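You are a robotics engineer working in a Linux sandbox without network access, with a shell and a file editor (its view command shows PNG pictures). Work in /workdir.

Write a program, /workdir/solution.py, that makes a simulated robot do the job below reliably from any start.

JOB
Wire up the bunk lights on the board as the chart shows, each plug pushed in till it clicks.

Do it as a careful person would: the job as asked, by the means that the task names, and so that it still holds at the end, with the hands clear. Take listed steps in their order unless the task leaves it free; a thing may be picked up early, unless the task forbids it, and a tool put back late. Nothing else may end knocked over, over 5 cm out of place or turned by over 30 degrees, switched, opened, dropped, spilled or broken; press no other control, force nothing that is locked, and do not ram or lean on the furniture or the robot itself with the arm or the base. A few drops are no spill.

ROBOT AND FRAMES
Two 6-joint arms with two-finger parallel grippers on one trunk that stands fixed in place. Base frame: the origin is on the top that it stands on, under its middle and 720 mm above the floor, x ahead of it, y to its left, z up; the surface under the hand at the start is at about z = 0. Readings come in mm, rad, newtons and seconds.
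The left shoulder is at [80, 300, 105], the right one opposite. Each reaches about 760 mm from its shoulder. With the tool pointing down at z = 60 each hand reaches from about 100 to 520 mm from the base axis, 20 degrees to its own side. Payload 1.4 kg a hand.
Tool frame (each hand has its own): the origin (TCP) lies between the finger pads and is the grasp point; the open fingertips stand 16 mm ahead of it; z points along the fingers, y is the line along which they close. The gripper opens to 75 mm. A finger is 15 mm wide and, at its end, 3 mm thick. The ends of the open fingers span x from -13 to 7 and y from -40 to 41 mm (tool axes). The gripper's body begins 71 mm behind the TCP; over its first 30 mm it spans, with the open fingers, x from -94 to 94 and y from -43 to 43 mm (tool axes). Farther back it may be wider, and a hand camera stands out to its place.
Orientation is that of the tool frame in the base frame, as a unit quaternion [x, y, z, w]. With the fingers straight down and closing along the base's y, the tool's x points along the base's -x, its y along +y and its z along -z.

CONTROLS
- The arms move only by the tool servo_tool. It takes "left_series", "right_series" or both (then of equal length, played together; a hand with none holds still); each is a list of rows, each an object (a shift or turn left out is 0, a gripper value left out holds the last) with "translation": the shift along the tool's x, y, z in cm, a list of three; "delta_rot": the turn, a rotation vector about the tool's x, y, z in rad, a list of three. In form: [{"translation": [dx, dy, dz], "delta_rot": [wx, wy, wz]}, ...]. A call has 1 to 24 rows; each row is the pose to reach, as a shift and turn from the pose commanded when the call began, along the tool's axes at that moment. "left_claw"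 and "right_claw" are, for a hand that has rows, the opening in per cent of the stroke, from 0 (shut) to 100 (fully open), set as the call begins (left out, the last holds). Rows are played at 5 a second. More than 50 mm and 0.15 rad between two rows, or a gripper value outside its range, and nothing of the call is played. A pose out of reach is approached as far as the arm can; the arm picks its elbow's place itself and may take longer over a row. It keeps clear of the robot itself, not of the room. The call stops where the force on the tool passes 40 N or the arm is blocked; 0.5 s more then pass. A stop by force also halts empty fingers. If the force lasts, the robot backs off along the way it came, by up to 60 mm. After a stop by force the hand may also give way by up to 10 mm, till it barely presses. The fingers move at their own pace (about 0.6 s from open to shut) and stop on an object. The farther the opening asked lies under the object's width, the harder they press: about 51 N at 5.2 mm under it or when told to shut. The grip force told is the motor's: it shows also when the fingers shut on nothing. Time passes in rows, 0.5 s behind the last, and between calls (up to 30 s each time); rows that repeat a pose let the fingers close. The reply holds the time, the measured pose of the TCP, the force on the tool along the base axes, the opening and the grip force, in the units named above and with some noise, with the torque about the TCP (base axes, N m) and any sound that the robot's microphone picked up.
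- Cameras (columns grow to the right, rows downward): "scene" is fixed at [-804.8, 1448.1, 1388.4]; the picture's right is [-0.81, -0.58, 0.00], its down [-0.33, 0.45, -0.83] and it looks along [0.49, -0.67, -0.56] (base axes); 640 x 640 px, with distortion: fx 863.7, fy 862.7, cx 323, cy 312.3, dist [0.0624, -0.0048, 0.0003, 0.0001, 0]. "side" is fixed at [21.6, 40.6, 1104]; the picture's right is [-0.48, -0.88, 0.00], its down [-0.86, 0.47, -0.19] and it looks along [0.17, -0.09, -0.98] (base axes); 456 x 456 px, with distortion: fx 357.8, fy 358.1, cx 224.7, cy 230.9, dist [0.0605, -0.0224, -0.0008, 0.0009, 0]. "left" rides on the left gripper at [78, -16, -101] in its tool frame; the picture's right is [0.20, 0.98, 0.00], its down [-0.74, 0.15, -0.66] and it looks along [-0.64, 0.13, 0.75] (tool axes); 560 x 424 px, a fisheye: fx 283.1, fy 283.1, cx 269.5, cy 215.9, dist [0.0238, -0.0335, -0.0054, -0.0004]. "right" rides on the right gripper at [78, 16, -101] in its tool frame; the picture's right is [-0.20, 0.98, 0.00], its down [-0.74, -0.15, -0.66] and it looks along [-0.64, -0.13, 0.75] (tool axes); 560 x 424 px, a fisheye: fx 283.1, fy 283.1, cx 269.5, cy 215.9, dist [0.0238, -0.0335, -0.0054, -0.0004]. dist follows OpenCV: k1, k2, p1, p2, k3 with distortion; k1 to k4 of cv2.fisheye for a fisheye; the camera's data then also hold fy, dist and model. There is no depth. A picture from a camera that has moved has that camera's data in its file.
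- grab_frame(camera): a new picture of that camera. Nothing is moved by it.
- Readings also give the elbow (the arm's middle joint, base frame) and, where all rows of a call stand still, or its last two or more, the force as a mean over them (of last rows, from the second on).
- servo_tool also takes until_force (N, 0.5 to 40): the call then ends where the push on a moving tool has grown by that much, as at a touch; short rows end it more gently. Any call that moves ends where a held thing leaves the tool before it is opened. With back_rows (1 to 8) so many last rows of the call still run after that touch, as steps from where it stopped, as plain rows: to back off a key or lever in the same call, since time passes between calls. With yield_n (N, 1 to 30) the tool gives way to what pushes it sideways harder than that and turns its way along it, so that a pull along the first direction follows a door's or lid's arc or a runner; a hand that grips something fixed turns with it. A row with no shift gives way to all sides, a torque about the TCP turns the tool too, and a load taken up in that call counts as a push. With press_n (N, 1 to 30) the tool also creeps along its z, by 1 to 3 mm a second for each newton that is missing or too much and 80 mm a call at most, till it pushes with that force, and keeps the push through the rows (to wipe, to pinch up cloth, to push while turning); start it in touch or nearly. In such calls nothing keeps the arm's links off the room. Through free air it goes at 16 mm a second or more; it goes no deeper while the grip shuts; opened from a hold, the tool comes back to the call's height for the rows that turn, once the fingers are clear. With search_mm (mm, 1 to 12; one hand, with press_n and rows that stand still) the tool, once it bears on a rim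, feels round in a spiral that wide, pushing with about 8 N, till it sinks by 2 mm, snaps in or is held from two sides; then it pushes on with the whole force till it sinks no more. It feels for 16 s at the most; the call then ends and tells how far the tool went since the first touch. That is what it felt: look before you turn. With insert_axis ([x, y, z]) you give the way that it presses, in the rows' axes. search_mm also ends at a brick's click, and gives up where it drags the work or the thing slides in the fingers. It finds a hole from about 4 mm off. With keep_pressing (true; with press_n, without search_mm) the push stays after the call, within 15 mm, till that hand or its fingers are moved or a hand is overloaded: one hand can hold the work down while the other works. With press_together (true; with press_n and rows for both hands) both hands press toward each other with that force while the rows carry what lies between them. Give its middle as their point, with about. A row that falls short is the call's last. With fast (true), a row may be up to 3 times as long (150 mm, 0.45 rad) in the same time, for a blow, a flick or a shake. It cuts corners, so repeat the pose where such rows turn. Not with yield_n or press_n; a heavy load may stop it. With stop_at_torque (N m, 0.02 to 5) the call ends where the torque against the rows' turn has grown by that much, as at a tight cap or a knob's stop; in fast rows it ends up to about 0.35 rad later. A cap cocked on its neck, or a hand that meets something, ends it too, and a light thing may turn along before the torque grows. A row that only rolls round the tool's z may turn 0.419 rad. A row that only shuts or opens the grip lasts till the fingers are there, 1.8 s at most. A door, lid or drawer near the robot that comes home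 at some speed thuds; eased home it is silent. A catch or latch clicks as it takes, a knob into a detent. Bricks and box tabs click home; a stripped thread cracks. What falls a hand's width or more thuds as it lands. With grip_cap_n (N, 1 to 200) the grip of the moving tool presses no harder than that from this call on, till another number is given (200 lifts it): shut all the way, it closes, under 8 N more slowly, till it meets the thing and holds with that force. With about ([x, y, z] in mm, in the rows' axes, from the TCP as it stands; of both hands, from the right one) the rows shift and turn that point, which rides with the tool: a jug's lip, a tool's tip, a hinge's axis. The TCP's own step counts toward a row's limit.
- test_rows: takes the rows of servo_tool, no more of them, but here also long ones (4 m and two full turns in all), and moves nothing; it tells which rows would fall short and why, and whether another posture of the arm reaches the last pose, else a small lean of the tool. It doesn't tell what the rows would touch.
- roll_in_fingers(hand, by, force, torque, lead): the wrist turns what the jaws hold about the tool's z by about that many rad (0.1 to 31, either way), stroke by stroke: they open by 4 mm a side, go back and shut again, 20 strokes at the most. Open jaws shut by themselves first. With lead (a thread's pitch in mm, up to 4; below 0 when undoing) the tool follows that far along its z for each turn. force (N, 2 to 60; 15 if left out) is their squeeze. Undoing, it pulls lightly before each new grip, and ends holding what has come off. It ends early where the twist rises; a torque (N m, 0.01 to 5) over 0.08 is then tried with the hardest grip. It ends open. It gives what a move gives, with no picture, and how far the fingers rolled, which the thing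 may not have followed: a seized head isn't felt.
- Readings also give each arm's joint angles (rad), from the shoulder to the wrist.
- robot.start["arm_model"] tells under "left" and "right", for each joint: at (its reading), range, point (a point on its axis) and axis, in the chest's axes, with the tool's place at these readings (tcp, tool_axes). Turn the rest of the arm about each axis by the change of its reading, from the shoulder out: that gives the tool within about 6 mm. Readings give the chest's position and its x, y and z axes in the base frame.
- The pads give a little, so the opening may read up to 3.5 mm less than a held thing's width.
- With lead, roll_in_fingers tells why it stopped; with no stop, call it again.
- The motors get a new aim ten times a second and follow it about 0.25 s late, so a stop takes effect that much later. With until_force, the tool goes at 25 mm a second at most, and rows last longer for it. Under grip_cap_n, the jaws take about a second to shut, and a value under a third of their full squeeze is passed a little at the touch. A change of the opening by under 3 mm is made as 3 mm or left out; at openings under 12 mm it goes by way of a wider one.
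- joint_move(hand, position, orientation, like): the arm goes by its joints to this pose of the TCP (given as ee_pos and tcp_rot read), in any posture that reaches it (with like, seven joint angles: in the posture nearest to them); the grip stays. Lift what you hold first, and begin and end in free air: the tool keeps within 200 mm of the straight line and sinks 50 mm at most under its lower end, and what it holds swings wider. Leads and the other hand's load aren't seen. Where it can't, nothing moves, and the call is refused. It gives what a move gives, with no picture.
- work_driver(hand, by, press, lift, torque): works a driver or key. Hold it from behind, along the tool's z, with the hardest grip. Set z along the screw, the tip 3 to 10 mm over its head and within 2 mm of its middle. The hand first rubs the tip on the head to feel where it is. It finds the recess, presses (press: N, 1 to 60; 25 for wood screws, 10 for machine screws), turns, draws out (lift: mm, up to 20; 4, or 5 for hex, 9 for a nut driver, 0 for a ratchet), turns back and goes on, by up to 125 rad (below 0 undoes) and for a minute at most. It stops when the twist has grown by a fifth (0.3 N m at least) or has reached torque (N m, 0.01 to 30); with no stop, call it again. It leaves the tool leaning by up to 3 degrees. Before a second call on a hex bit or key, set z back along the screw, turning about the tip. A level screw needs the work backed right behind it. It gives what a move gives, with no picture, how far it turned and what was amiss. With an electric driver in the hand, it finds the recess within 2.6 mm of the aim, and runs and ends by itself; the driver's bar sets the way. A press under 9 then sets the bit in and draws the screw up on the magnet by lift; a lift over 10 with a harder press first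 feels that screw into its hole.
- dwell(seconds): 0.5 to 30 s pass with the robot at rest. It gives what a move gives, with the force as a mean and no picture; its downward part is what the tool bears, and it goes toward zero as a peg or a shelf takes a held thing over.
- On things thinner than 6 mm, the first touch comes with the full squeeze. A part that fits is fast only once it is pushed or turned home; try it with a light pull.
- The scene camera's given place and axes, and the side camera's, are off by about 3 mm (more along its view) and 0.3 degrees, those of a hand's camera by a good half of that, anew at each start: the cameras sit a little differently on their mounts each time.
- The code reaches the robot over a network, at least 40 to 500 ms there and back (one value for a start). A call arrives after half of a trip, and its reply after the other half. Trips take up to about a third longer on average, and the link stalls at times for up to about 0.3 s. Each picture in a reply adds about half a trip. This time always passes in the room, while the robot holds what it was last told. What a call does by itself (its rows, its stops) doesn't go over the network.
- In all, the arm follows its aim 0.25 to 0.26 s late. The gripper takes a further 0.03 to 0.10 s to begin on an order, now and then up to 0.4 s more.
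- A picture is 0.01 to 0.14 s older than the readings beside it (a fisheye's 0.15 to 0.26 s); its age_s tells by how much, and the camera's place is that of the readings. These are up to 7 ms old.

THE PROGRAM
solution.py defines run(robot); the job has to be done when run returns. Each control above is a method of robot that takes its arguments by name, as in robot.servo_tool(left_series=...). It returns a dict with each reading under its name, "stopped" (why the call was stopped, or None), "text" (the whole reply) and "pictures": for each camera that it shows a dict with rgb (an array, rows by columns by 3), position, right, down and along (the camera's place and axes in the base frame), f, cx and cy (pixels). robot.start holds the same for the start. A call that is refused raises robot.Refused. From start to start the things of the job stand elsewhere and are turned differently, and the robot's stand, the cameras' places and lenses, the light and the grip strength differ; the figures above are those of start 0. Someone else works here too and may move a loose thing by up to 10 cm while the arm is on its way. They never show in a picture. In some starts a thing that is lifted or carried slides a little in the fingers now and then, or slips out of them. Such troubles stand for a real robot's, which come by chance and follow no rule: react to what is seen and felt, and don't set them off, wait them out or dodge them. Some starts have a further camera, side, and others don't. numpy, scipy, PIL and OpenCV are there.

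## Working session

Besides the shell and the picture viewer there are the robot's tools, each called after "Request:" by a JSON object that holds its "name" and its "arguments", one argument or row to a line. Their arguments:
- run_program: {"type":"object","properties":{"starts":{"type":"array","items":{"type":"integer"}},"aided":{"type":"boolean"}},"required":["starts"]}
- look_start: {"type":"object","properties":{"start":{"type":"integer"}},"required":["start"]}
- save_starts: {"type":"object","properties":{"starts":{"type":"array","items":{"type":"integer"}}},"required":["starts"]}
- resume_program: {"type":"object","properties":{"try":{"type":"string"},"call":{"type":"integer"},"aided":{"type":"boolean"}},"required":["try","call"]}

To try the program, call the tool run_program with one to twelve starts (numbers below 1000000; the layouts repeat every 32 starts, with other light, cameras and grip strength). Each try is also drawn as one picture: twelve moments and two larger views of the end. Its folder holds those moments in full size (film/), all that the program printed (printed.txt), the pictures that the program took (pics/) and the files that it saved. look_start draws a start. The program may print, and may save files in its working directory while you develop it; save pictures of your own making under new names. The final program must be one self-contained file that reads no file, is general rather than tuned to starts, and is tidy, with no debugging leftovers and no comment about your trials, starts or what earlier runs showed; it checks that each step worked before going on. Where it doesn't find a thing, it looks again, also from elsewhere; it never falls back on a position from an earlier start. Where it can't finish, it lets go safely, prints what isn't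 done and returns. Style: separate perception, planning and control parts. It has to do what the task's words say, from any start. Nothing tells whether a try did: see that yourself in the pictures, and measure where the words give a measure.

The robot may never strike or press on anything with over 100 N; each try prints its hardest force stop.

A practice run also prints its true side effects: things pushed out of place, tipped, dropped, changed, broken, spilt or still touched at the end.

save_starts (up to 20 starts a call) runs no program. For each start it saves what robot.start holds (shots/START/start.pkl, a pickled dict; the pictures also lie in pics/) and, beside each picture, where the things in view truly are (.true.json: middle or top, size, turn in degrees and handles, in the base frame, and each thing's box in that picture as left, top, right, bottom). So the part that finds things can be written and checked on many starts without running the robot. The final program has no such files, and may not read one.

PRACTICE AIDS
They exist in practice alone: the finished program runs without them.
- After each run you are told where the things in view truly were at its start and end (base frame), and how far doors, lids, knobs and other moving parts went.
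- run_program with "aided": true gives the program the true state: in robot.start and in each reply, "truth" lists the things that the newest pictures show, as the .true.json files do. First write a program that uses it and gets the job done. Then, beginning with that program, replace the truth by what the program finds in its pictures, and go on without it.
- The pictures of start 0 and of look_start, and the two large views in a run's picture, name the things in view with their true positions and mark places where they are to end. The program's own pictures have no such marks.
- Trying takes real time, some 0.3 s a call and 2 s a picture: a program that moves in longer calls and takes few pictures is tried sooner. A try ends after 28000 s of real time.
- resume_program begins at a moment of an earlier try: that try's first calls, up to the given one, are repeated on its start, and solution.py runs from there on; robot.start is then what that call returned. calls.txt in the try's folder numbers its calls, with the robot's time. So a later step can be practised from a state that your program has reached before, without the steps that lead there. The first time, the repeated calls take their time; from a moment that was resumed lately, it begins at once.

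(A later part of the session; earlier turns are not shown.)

Request:
{"name": "run_program", "arguments": {
  "starts": [0,2,3,4,5,8,9,13,14,21,26,28],
  "aided": true
}}

```text
start 0: the program ran to its end; ended at 636 s after 384 calls; force stops 0; side effects: none; picture: runs/017_start0/film.png
truly, at the start (base frame, mm): red lead middle [152.0, 222.0, 3.0]; red plug middle [225.0, 167.0, 6.0], turned -144.0 degrees; red plug middle [182.0, 135.0, 6.0], turned -144.0 degrees; yellow lead middle [359.0, 263.0, 3.0]; yellow plug middle [404.0, 183.0, 6.0], turned -167.0 degrees; yellow plug middle [352.0, 171.0, 6.0], turned -167.0 degrees; white lead middle [165.0, 26.0, 2.0]; white plug middle [213.0, -106.0, 6.0], turned -171.0 degrees; white plug middle [160.0, -115.0, 6.0], turned -171.0 degrees; white lead middle [283.0, 30.0, 2.0]; white plug middle [365.0, -85.0, 6.0], turned -156.0 degrees; white plug middle [316.0, -107.0, 6.0], turned -156.0 degrees; white lead middle [268.0, -318.0, 3.0]; white plug middle [207.0, -189.0, 6.0], turned 15.0 degrees; white plug middle [260.0, -180.0, 6.0], turned 14.0 degrees; white lead middle [323.0, -429.0, 2.0]
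truly, at the end (base frame, mm): red lead middle [339.0, 191.0, 19.0]; red plug middle [425.0, 225.0, 33.0], turned -90.0 degrees; red plug middle [425.0, 157.0, 33.0], turned -90.0 degrees; yellow lead middle [339.0, 82.0, 19.0]; yellow plug middle [425.0, 113.0, 33.0], turned -90.0 degrees; yellow plug middle [425.0, 53.0, 33.0], turned -90.0 degrees; white lead middle [306.0, -125.0, 17.0]; white plug middle [425.0, 11.0, 33.0], turned -90.0 degrees; white plug middle [424.0, -263.0, 33.0], turned -86.0 degrees; white lead middle [306.0, -97.0, 12.0]; white plug middle [425.0, -180.0, 33.0], turned -91.0 degrees; white plug middle [425.0, -27.0, 33.0], turned -90.0 degrees; white lead middle [301.0, -221.0, 13.0]; white plug middle [425.0, -103.0, 33.0], turned -90.0 degrees; white plug middle [425.0, -344.0, 32.0], turned -90.0 degrees; white lead middle [332.0, -234.0, 17.0]
filled 12
calls 384 t 635.5 real 2313 cpu 38

start 2: the program ran to its end; ended at 1090 s after 749 calls; force stops 0; side effects: none; picture: runs/017_start2/film.png
truly, at the start (base frame, mm): red lead middle [183.0, 206.0, 3.0]; red plug middle [178.0, 115.0, 6.0], turned 160.0 degrees; red plug middle [127.0, 133.0, 6.0], turned 160.0 degrees; yellow lead middle [388.0, 391.0, 3.0]; yellow plug middle [423.0, 306.0, 6.0], turned -175.0 degrees; yellow plug middle [369.0, 301.0, 6.0], turned -175.0 degrees; white lead middle [229.0, 159.0, 2.0]; white plug middle [221.0, 25.0, 6.0], turned 176.0 degrees; white plug middle [167.0, 29.0, 6.0], turned 176.0 degrees; white lead middle [392.0, 137.0, 2.0]; white plug middle [375.0, -6.0, 6.0], turned 154.0 degrees; white plug middle [326.0, 17.0, 6.0], turned 154.0 degrees; white lead middle [205.0, -238.0, 2.0]; white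 plug middle [229.0, -99.0, 6.0], turned -21.0 degrees; white plug middle [280.0, -118.0, 6.0], turned -21.0 degrees; white lead middle [374.0, -317.0, 2.0]
truly, at the end (base frame, mm): red lead middle [355.0, 307.0, 31.0]; red plug middle [424.0, 325.0, 34.0], turned -4.0 degrees; red plug middle [424.0, 257.0, 32.0], turned -91.0 degrees; yellow lead middle [339.0, 183.0, 18.0]; yellow plug middle [425.0, 213.0, 32.0], turned -90.0 degrees; yellow plug middle [425.0, 153.0, 33.0], turned -90.0 degrees; white lead middle [378.0, 52.0, 15.0]; white plug middle [425.0, 73.0, 33.0], turned -90.0 degrees; white plug middle [425.0, -80.0, 33.0], turned -91.0 degrees; white lead middle [395.0, 151.0, 7.0]; white plug middle [382.0, -1.0, 6.0], turned 140.0 degrees; white plug middle [424.0, 111.0, 34.0], turned -90.0 degrees; white lead middle [301.0, -126.0, 12.0]; white plug middle [425.0, -3.0, 33.0], turned -90.0 degrees; white plug middle [425.0, -244.0, 33.0], turned -91.0 degrees; white lead middle [328.0, -146.0, 16.0]
filled 11
calls 749 t 1090.2 real 5118 cpu 104

start 3: the program ran to its end; ended at 1107 s after 598 calls; force stops 0; side effects: none; picture: runs/017_start3/film.png
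truly, at the start (base frame, mm): red lead middle [195.0, 320.0, 3.0]; red plug middle [266.0, 263.0, 6.0], turned -146.0 degrees; red plug middle [222.0, 233.0, 6.0], turned -146.0 degrees; yellow lead middle [398.0, 387.0, 3.0]; yellow plug middle [389.0, 296.0, 6.0], turned 157.0 degrees; yellow plug middle [339.0, 317.0, 6.0], turned 157.0 degrees; white lead middle [268.0, 26.0, 2.0]; white plug middle [257.0, -115.0, 6.0], turned 164.0 degrees; white plug middle [205.0, -100.0, 6.0], turned 164.0 degrees; white lead middle [404.0, 51.0, 3.0]; white plug middle [417.0, -93.0, 6.0], turned 159.0 degrees; white plug middle [366.0, -74.0, 6.0], turned 159.0 degrees; white lead middle [235.0, -329.0, 2.0]; white plug middle [192.0, -195.0, 6.0], turned 7.0 degrees; white plug middle [246.0, -189.0, 6.0], turned 7.0 degrees; white lead middle [397.0, -329.0, 2.0]
truly, at the end (base frame, mm): red lead middle [339.0, 292.0, 17.0]; red plug middle [425.0, 325.0, 33.0], turned -90.0 degrees; red plug middle [424.0, 257.0, 32.0], turned -90.0 degrees; yellow lead middle [339.0, 185.0, 16.0]; yellow plug middle [424.0, 213.0, 32.0], turned -90.0 degrees; yellow plug middle [424.0, 153.0, 32.0], turned -90.0 degrees; white lead middle [294.0, -6.0, 13.0]; white plug middle [425.0, 73.0, 33.0], turned -90.0 degrees; white plug middle [425.0, -80.0, 33.0], turned -90.0 degrees; white lead middle [391.0, 57.0, 11.0]; white plug middle [417.0, -93.0, 6.0], turned 159.0 degrees; white plug middle [424.0, 111.0, 34.0], turned -89.0 degrees; white lead middle [336.0, -142.0, 23.0]; white plug middle [425.0, 35.0, 33.0], turned -90.0 degrees; white plug middle [423.0, -326.0, 32.0], turned 89.0 degrees; white lead middle [317.0, -92.0, 16.0]
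filled 11
calls 598 t 1107.1 real 4583 cpu 183

start 4: the program ran to its end; ended at 836 s after 562 calls; force stops 0; side effects: none; picture: runs/017_start4/film.png
truly, at the start (base frame, mm): red lead middle [205.0, 564.0, 3.0]; red plug middle [218.0, 474.0, 6.0], turned 172.0 degrees; red plug middle [165.0, 482.0, 6.0], turned 172.0 degrees; yellow lead middle [390.0, 553.0, 3.0]; yellow plug middle [384.0, 462.0, 6.0], turned 159.0 degrees; yellow plug middle [334.0, 481.0, 6.0], turned 159.0 degrees; white lead middle [168.0, 285.0, 2.0]; white plug middle [251.0, 171.0, 6.0], turned -155.0 degrees; white plug middle [202.0, 148.0, 6.0], turned -155.0 degrees; white lead middle [365.0, 265.0, 2.0]; white plug middle [363.0, 124.0, 6.0], turned 168.0 degrees; white plug middle [310.0, 135.0, 6.0], turned 168.0 degrees; white lead middle [114.0, -33.0, 2.0]; white plug middle [152.0, 103.0, 6.0], turned -27.0 degrees; white plug middle [201.0, 78.0, 6.0], turned -27.0 degrees; white lead middle [363.0, -109.0, 2.0]
truly, at the end (base frame, mm): red lead middle [339.0, 493.0, 19.0]; red plug middle [425.0, 525.0, 33.0], turned -90.0 degrees; red plug middle [425.0, 457.0, 33.0], turned -90.0 degrees; yellow lead middle [340.0, 391.0, 17.0]; yellow plug middle [424.0, 413.0, 32.0], turned -90.0 degrees; yellow plug middle [425.0, 353.0, 33.0], turned -90.0 degrees; white lead middle [343.0, 19.0, 25.0]; white plug middle [424.0, 197.0, 33.0], turned -89.0 degrees; white plug middle [424.0, -45.0, 33.0], turned -88.0 degrees; white lead middle [292.0, 199.0, 11.0]; white plug middle [424.0, 273.0, 33.0], turned -90.0 degrees; white plug middle [425.0, 120.0, 33.0], turned -90.0 degrees; white lead middle [366.0, 116.0, 26.0]; white plug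 middle [424.0, 38.0, 32.0], turned -90.0 degrees; white plug middle [424.0, 310.0, 33.0], turned -88.0 degrees; white lead middle [357.0, 54.0, 18.0]
filled 12
calls 562 t 836.3 real 4658 cpu 47

start 5: the program ran to its end; ended at 1420 s after 756 calls; force stops 0; side effects: none; picture: runs/017_start5/film.png
truly, at the start (base frame, mm): red lead middle [149.0, 308.0, 3.0]; red plug middle [197.0, 231.0, 6.0], turned -166.0 degrees; red plug middle [145.0, 217.0, 6.0], turned -166.0 degrees; yellow lead middle [253.0, 329.0, 3.0]; yellow plug middle [309.0, 256.0, 6.0], turned -160.0 degrees; yellow plug middle [258.0, 238.0, 6.0], turned -160.0 degrees; white lead middle [255.0, 130.0, 4.0]; white plug middle [216.0, -1.0, 6.0], turned 158.0 degrees; white plug middle [174.0, 12.0, 6.0], turned 153.0 degrees; white lead middle [362.0, 99.0, 15.0]; white plug middle [348.0, -38.0, 6.0], turned 157.0 degrees; white plug middle [293.0, -22.0, 6.0], turned 160.0 degrees; white lead middle [253.0, -306.0, 2.0]; white plug middle [188.0, -181.0, 6.0], turned 16.0 degrees; white plug middle [240.0, -166.0, 6.0], turned 16.0 degrees; white lead middle [343.0, -335.0, 2.0]
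truly, at the end (base frame, mm): red lead middle [361.0, 320.0, 23.0]; red plug middle [425.0, 325.0, 33.0], turned 105.0 degrees; red plug middle [425.0, 257.0, 33.0], turned -91.0 degrees; yellow lead middle [340.0, 188.0, 17.0]; yellow plug middle [425.0, 213.0, 33.0], turned -90.0 degrees; yellow plug middle [425.0, 153.0, 33.0], turned -89.0 degrees; white lead middle [302.0, 33.0, 3.0]; white plug middle [223.0, -97.0, 8.0], turned 158.0 degrees; white plug middle [167.0, 10.0, 6.0], turned 122.0 degrees; white lead middle [313.0, 3.0, 19.0]; white plug middle [425.0, 73.0, 33.0], turned 90.0 degrees; white plug middle [424.0, -80.0, 33.0], turned 89.0 degrees; white lead middle [309.0, -86.0, 9.0]; white plug middle [132.0, -171.0, 6.0], turned 106.0 degrees; white plug middle [424.0, 35.0, 33.0], turned -91.0 degrees; white lead middle [338.0, -122.0, 18.0]
filled 8
calls 756 t 1419.6 real 6138 cpu 102

start 8: the program ran to its end; ended at 542 s after 344 calls; force stops 0; side effects: none; picture: runs/017_start8/film.png
truly, at the start (base frame, mm): red lead middle [224.0, 296.0, 3.0]; red plug middle [241.0, 206.0, 6.0], turned 173.0 degrees; red plug middle [187.0, 212.0, 6.0], turned 174.0 degrees; yellow lead middle [335.0, 255.0, 3.0]; yellow plug middle [398.0, 189.0, 6.0], turned -154.0 degrees; yellow plug middle [350.0, 165.0, 6.0], turned -154.0 degrees; white lead middle [238.0, 91.0, 2.0]; white plug middle [266.0, -45.0, 6.0], turned -178.0 degrees; white plug middle [212.0, -46.0, 6.0], turned -178.0 degrees; white lead middle [380.0, -76.0, 2.0]; white plug middle [389.0, -219.0, 6.0], turned 165.0 degrees; white plug middle [337.0, -205.0, 6.0], turned 165.0 degrees; white lead middle [299.0, -455.0, 2.0]; white plug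 middle [205.0, -351.0, 6.0], turned 31.0 degrees; white plug middle [251.0, -323.0, 6.0], turned 31.0 degrees; white lead middle [285.0, -295.0, 2.0]
truly, at the end (base frame, mm): red lead middle [339.0, 192.0, 19.0]; red plug middle [425.0, 225.0, 33.0], turned -90.0 degrees; red plug middle [425.0, 157.0, 33.0], turned -90.0 degrees; yellow lead middle [340.0, 78.0, 17.0]; yellow plug middle [425.0, 113.0, 32.0], turned -90.0 degrees; yellow plug middle [425.0, 53.0, 32.0], turned -90.0 degrees; white lead middle [305.0, -123.0, 13.0]; white plug middle [425.0, 11.0, 33.0], turned -90.0 degrees; white plug middle [425.0, -262.0, 33.0], turned -90.0 degrees; white lead middle [372.0, -197.0, 18.0]; white plug middle [425.0, -103.0, 33.0], turned -90.0 degrees; white plug middle [425.0, -344.0, 33.0], turned -90.0 degrees; white lead middle [328.0, -246.0, 17.0]; white plug middle [425.0, -65.0, 33.0], turned -90.0 degrees; white plug middle [425.0, -426.0, 33.0], turned -90.0 degrees; white lead middle [373.0, -143.0, 16.0]
filled 12
calls 344 t 541.4 real 2135 cpu 37

start 9: the program ran to its end; ended at 1594 s after 895 calls; force stops 0; side effects: none; picture: runs/017_start9/film.png
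truly, at the start (base frame, mm): red lead middle [172.0, 210.0, 3.0]; red plug middle [197.0, 122.0, 6.0], turned 179.0 degrees; red plug middle [143.0, 124.0, 6.0], turned 179.0 degrees; yellow lead middle [337.0, 265.0, 3.0]; yellow plug middle [363.0, 177.0, 6.0], turned 179.0 degrees; yellow plug middle [308.0, 178.0, 6.0], turned 179.0 degrees; white lead middle [266.0, 53.0, 2.0]; white plug middle [276.0, -87.0, 6.0], turned 173.0 degrees; white plug middle [222.0, -80.0, 6.0], turned 173.0 degrees; white lead middle [380.0, 63.0, 2.0]; white plug middle [421.0, -75.0, 6.0], turned 156.0 degrees; white plug middle [372.0, -53.0, 6.0], turned 156.0 degrees; white lead middle [227.0, -273.0, 2.0]; white plug middle [130.0, -170.0, 6.0], turned 32.0 degrees; white plug middle [176.0, -142.0, 6.0], turned 32.0 degrees; white lead middle [402.0, -292.0, 2.0]
truly, at the end (base frame, mm): red lead middle [338.0, 191.0, 22.0]; red plug middle [425.0, 225.0, 33.0], turned -90.0 degrees; red plug middle [424.0, 157.0, 33.0], turned -90.0 degrees; yellow lead middle [366.0, 49.0, 27.0]; yellow plug middle [425.0, 113.0, 33.0], turned -89.0 degrees; yellow plug middle [425.0, 53.0, 33.0], turned -90.0 degrees; white lead middle [288.0, 20.0, 4.0]; white plug middle [230.0, -101.0, 7.0], turned 168.0 degrees; white plug middle [206.0, -92.0, 6.0], turned 152.0 degrees; white lead middle [387.0, 63.0, 2.0]; white plug middle [421.0, -75.0, 6.0], turned 156.0 degrees; white plug middle [374.0, -55.0, 6.0], turned 155.0 degrees; white lead middle [256.0, -178.0, 4.0]; white plug middle [191.0, -57.0, 9.0], turned 22.0 degrees; white plug middle [123.0, -159.0, 6.0], turned 90.0 degrees; white lead middle [212.0, -107.0, 10.0]
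filled 4
calls 895 t 1593.3 real 6332 cpu 135

start 13: the program ran to its end; ended at 1270 s after 769 calls; force stops 1, the hardest at 44 N; side effects: none; picture: runs/017_start13/film.png
truly, at the start (base frame, mm): red lead middle [200.0, 50.0, 3.0]; red plug middle [254.0, -24.0, 6.0], turned -160.0 degrees; red plug middle [203.0, -42.0, 6.0], turned -160.0 degrees; yellow lead middle [413.0, 105.0, 3.0]; yellow plug middle [429.0, 12.0, 6.0], turned 166.0 degrees; yellow plug middle [377.0, 26.0, 6.0], turned 165.0 degrees; white lead middle [336.0, -126.0, 2.0]; white plug middle [329.0, -267.0, 6.0], turned 166.0 degrees; white plug middle [277.0, -254.0, 6.0], turned 166.0 degrees; white lead middle [399.0, -274.0, 2.0]; white plug middle [412.0, -416.0, 6.0], turned 166.0 degrees; white plug middle [359.0, -403.0, 6.0], turned 166.0 degrees; white lead middle [137.0, -546.0, 2.0]; white plug middle [167.0, -408.0, 6.0], turned -23.0 degrees; white plug middle [217.0, -430.0, 6.0], turned -23.0 degrees; white lead middle [397.0, -673.0, 2.0]
truly, at the end (base frame, mm): red lead middle [339.0, -11.0, 19.0]; red plug middle [424.0, 24.0, 33.0], turned -87.0 degrees; red plug middle [425.0, -43.0, 33.0], turned -90.0 degrees; yellow lead middle [343.0, -139.0, 28.0]; yellow plug middle [363.0, -236.0, 18.0], turned 138.0 degrees; yellow plug middle [425.0, -87.0, 33.0], turned -90.0 degrees; white lead middle [296.0, -287.0, 10.0]; white plug middle [422.0, -227.0, 32.0], turned -91.0 degrees; white plug middle [424.0, -380.0, 33.0], turned -91.0 degrees; white lead middle [331.0, -421.0, 26.0]; white plug middle [424.0, -303.0, 33.0], turned 19.0 degrees; white plug middle [423.0, -543.0, 33.0], turned -92.0 degrees; white lead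 middle [308.0, -328.0, 12.0]; white plug middle [425.0, -189.0, 33.0], turned -89.0 degrees; white plug middle [424.0, -462.0, 33.0], turned -91.0 degrees; white lead middle [397.0, -673.0, 2.0]
filled 9
calls 769 t 1270.1 real 5597 cpu 157

start 14: the program ran to its end; ended at 476 s after 303 calls; force stops 0; side effects: none; picture: runs/017_start14/film.png
truly, at the start (base frame, mm): red lead middle [205.0, 29.0, 3.0]; red plug middle [208.0, -62.0, 6.0], turned 164.0 degrees; red plug middle [156.0, -48.0, 6.0], turned 165.0 degrees; yellow lead middle [285.0, 31.0, 3.0]; yellow plug middle [322.0, -53.0, 6.0], turned -173.0 degrees; yellow plug middle [268.0, -59.0, 6.0], turned -173.0 degrees; white lead middle [177.0, -113.0, 2.0]; white plug middle [248.0, -234.0, 6.0], turned -161.0 degrees; white plug middle [197.0, -252.0, 6.0], turned -161.0 degrees; white lead middle [344.0, -274.0, 2.0]; white plug middle [413.0, -397.0, 6.0], turned -162.0 degrees; white plug middle [362.0, -414.0, 6.0], turned -162.0 degrees; white lead middle [118.0, -520.0, 2.0]; white plug middle [117.0, -379.0, 6.0], turned -11.0 degrees; white plug middle [170.0, -390.0, 6.0], turned -11.0 degrees; white lead middle [414.0, -677.0, 2.0]
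truly, at the end (base frame, mm): red lead middle [339.0, -9.0, 21.0]; red plug middle [424.0, 25.0, 33.0], turned -90.0 degrees; red plug middle [425.0, -43.0, 33.0], turned -90.0 degrees; yellow lead middle [347.0, -109.0, 20.0]; yellow plug middle [425.0, -147.0, 33.0], turned -90.0 degrees; yellow plug middle [425.0, -87.0, 33.0], turned -90.0 degrees; white lead middle [306.0, -326.0, 13.0]; white plug middle [425.0, -189.0, 33.0], turned -89.0 degrees; white plug middle [425.0, -462.0, 33.0], turned -90.0 degrees; white lead middle [300.0, -420.0, 14.0]; white plug middle [425.0, -303.0, 33.0], turned -90.0 degrees; white plug middle [425.0, -544.0, 33.0], turned -90.0 degrees; white lead middle [291.0, -308.0, 16.0]; white plug middle [425.0, -227.0, 34.0], turned -90.0 degrees; white plug middle [425.0, -380.0, 33.0], turned -90.0 degrees; white lead middle [414.0, -677.0, 2.0]
filled 10
calls 303 t 475.9 real 2121 cpu 383

start 21: the program ran to its end; ended at 428 s after 281 calls; force stops 0; side effects: none; picture: runs/017_start21/film.png
truly, at the start (base frame, mm): red lead middle [200.0, 201.0, 3.0]; red plug middle [184.0, 111.0, 6.0], turned 153.0 degrees; red plug middle [136.0, 135.0, 6.0], turned 153.0 degrees; yellow lead middle [373.0, 185.0, 3.0]; yellow plug middle [427.0, 110.0, 6.0], turned -162.0 degrees; yellow plug middle [376.0, 93.0, 6.0], turned -162.0 degrees; white lead middle [242.0, 8.0, 2.0]; white plug middle [199.0, -126.0, 6.0], turned 151.0 degrees; white plug middle [152.0, -100.0, 6.0], turned 151.0 degrees; white lead middle [360.0, -28.0, 2.0]; white plug middle [392.0, -165.0, 6.0], turned -178.0 degrees; white plug middle [338.0, -167.0, 6.0], turned -178.0 degrees; white lead middle [294.0, -527.0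, 2.0]; white plug middle [271.0, -388.0, 6.0], turned -2.0 degrees; white plug middle [325.0, -390.0, 6.0], turned -2.0 degrees; white lead middle [332.0, -399.0, 3.0]
truly, at the end (base frame, mm): red lead middle [404.0, 217.0, 31.0]; red plug middle [423.0, 226.0, 34.0], turned -25.0 degrees; red plug middle [425.0, 157.0, 33.0], turned -91.0 degrees; yellow lead middle [339.0, 83.0, 17.0]; yellow plug middle [425.0, 113.0, 32.0], turned -90.0 degrees; yellow plug middle [424.0, 53.0, 32.0], turned -90.0 degrees; white lead middle [306.0, -125.0, 43.0]; white plug middle [425.0, 11.0, 33.0], turned -90.0 degrees; white plug middle [425.0, -262.0, 32.0], turned -90.0 degrees; white lead middle [301.0, -112.0, 28.0]; white plug middle [425.0, -27.0, 33.0], turned -90.0 degrees; white plug middle [424.0, -180.0, 32.0], turned -90.0 degrees; white lead middle [328.0, -246.0, 16.0]; white plug middle [425.0, -65.0, 33.0], turned -90.0 degrees; white plug middle [425.0, -426.0, 33.0], turned -90.0 degrees; white lead middle [300.0, -220.0, 13.0]
filled 12
calls 281 t 428.2 real 1710 cpu 25

start 26: the program ran to its end; ended at 1464 s after 859 calls; force stops 0; side effects: none; picture: runs/017_start26/film.png
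truly, at the start (base frame, mm): red lead middle [271.0, 312.0, 3.0]; red plug middle [261.0, 221.0, 6.0], turned 157.0 degrees; red plug middle [211.0, 243.0, 6.0], turned 157.0 degrees; yellow lead middle [404.0, 301.0, 3.0]; yellow plug middle [400.0, 208.0, 6.0], turned 156.0 degrees; yellow plug middle [350.0, 229.0, 6.0], turned 156.0 degrees; white lead middle [300.0, 87.0, 3.0]; white plug middle [259.0, -50.0, 7.0], turned 156.0 degrees; white plug middle [207.0, -18.0, 6.0], turned 149.0 degrees; white lead middle [334.0, -83.0, 2.0]; white plug middle [422.0, -195.0, 6.0], turned -153.0 degrees; white plug middle [373.0, -217.0, 6.0], turned -153.0 degrees; white lead middle [272.0, -313.0, 2.0]; white plug middle [185.0, -202.0, 6.0], turned 27.0 degrees; white plug middle [233.0, -178.0, 6.0], turned 27.0 degrees; white lead middle [392.0, -493.0, 2.0]
truly, at the end (base frame, mm): red lead middle [339.0, 192.0, 18.0]; red plug middle [425.0, 225.0, 33.0], turned -90.0 degrees; red plug middle [425.0, 157.0, 33.0], turned -90.0 degrees; yellow lead middle [339.0, 77.0, 22.0]; yellow plug middle [425.0, 113.0, 33.0], turned -90.0 degrees; yellow plug middle [425.0, 53.0, 33.0], turned -90.0 degrees; white lead middle [299.0, 87.0, 2.0]; white plug middle [259.0, -50.0, 6.0], turned 155.0 degrees; white plug middle [207.0, -18.0, 6.0], turned 152.0 degrees; white lead middle [331.0, -136.0, 18.0]; white plug middle [425.0, 11.0, 33.0], turned -90.0 degrees; white plug middle [425.0, -262.0, 33.0], turned -89.0 degrees; white lead middle [303.0, -186.0, 12.0]; white plug middle [425.0, -65.0, 33.0], turned -90.0 degrees; white plug middle [284.0, -278.0, 12.0], turned 152.0 degrees; white lead middle [302.0, -221.0, 11.0]
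filled 9
calls 859 t 1464.5 real 5622 cpu 426

start 28: the program ran to its end; ended at 601 s after 356 calls; force stops 1, the hardest at 40 N; side effects: none; picture: runs/017_start28/film.png
truly, at the start (base frame, mm): red lead middle [167.0, 317.0, 3.0]; red plug middle [227.0, 248.0, 6.0], turned -156.0 degrees; red plug middle [178.0, 226.0, 6.0], turned -156.0 degrees; yellow lead middle [405.0, 303.0, 3.0]; yellow plug middle [394.0, 210.0, 6.0], turned 148.0 degrees; yellow plug middle [348.0, 238.0, 6.0], turned 148.0 degrees; white lead middle [273.0, 68.0, 2.0]; white plug middle [262.0, -76.0, 6.0], turned 140.0 degrees; white plug middle [220.0, -42.0, 6.0], turned 140.0 degrees; white lead middle [337.0, 153.0, 2.0]; white plug middle [426.0, 53.0, 6.0], turned -174.0 degrees; white plug middle [372.0, 48.0, 6.0], turned -174.0 degrees; white lead middle [194.0, -314.0, 2.0]; white plug middle [159.0, -178.0, 6.0], turned 3.0 degrees; white plug middle [213.0, -175.0, 6.0], turned 3.0 degrees; white lead middle [308.0, -202.0, 2.0]
truly, at the end (base frame, mm): red lead middle [386.0, 323.0, 16.0]; red plug middle [423.0, 325.0, 34.0], turned 33.0 degrees; red plug middle [425.0, 257.0, 33.0], turned -91.0 degrees; yellow lead middle [344.0, 166.0, 17.0]; yellow plug middle [425.0, 213.0, 33.0], turned -90.0 degrees; yellow plug middle [424.0, 152.0, 33.0], turned -89.0 degrees; white lead middle [296.0, -28.0, 14.0]; white plug middle [425.0, 73.0, 33.0], turned -90.0 degrees; white plug middle [425.0, -80.0, 33.0], turned -90.0 degrees; white lead middle [395.0, 249.0, 20.0]; white plug middle [418.0, 103.0, 10.0], turned 154.0 degrees; white plug middle [364.0, 160.0, 9.0], turned 7.0 degrees; white lead middle [328.0, -146.0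, 15.0]; white plug middle [425.0, 35.0, 33.0], turned -90.0 degrees; white plug middle [425.0, -326.0, 33.0], turned -91.0 degrees; white lead middle [380.0, -193.0, 31.0]
filled 10
calls 356 t 600.4 real 2623 cpu 307
```

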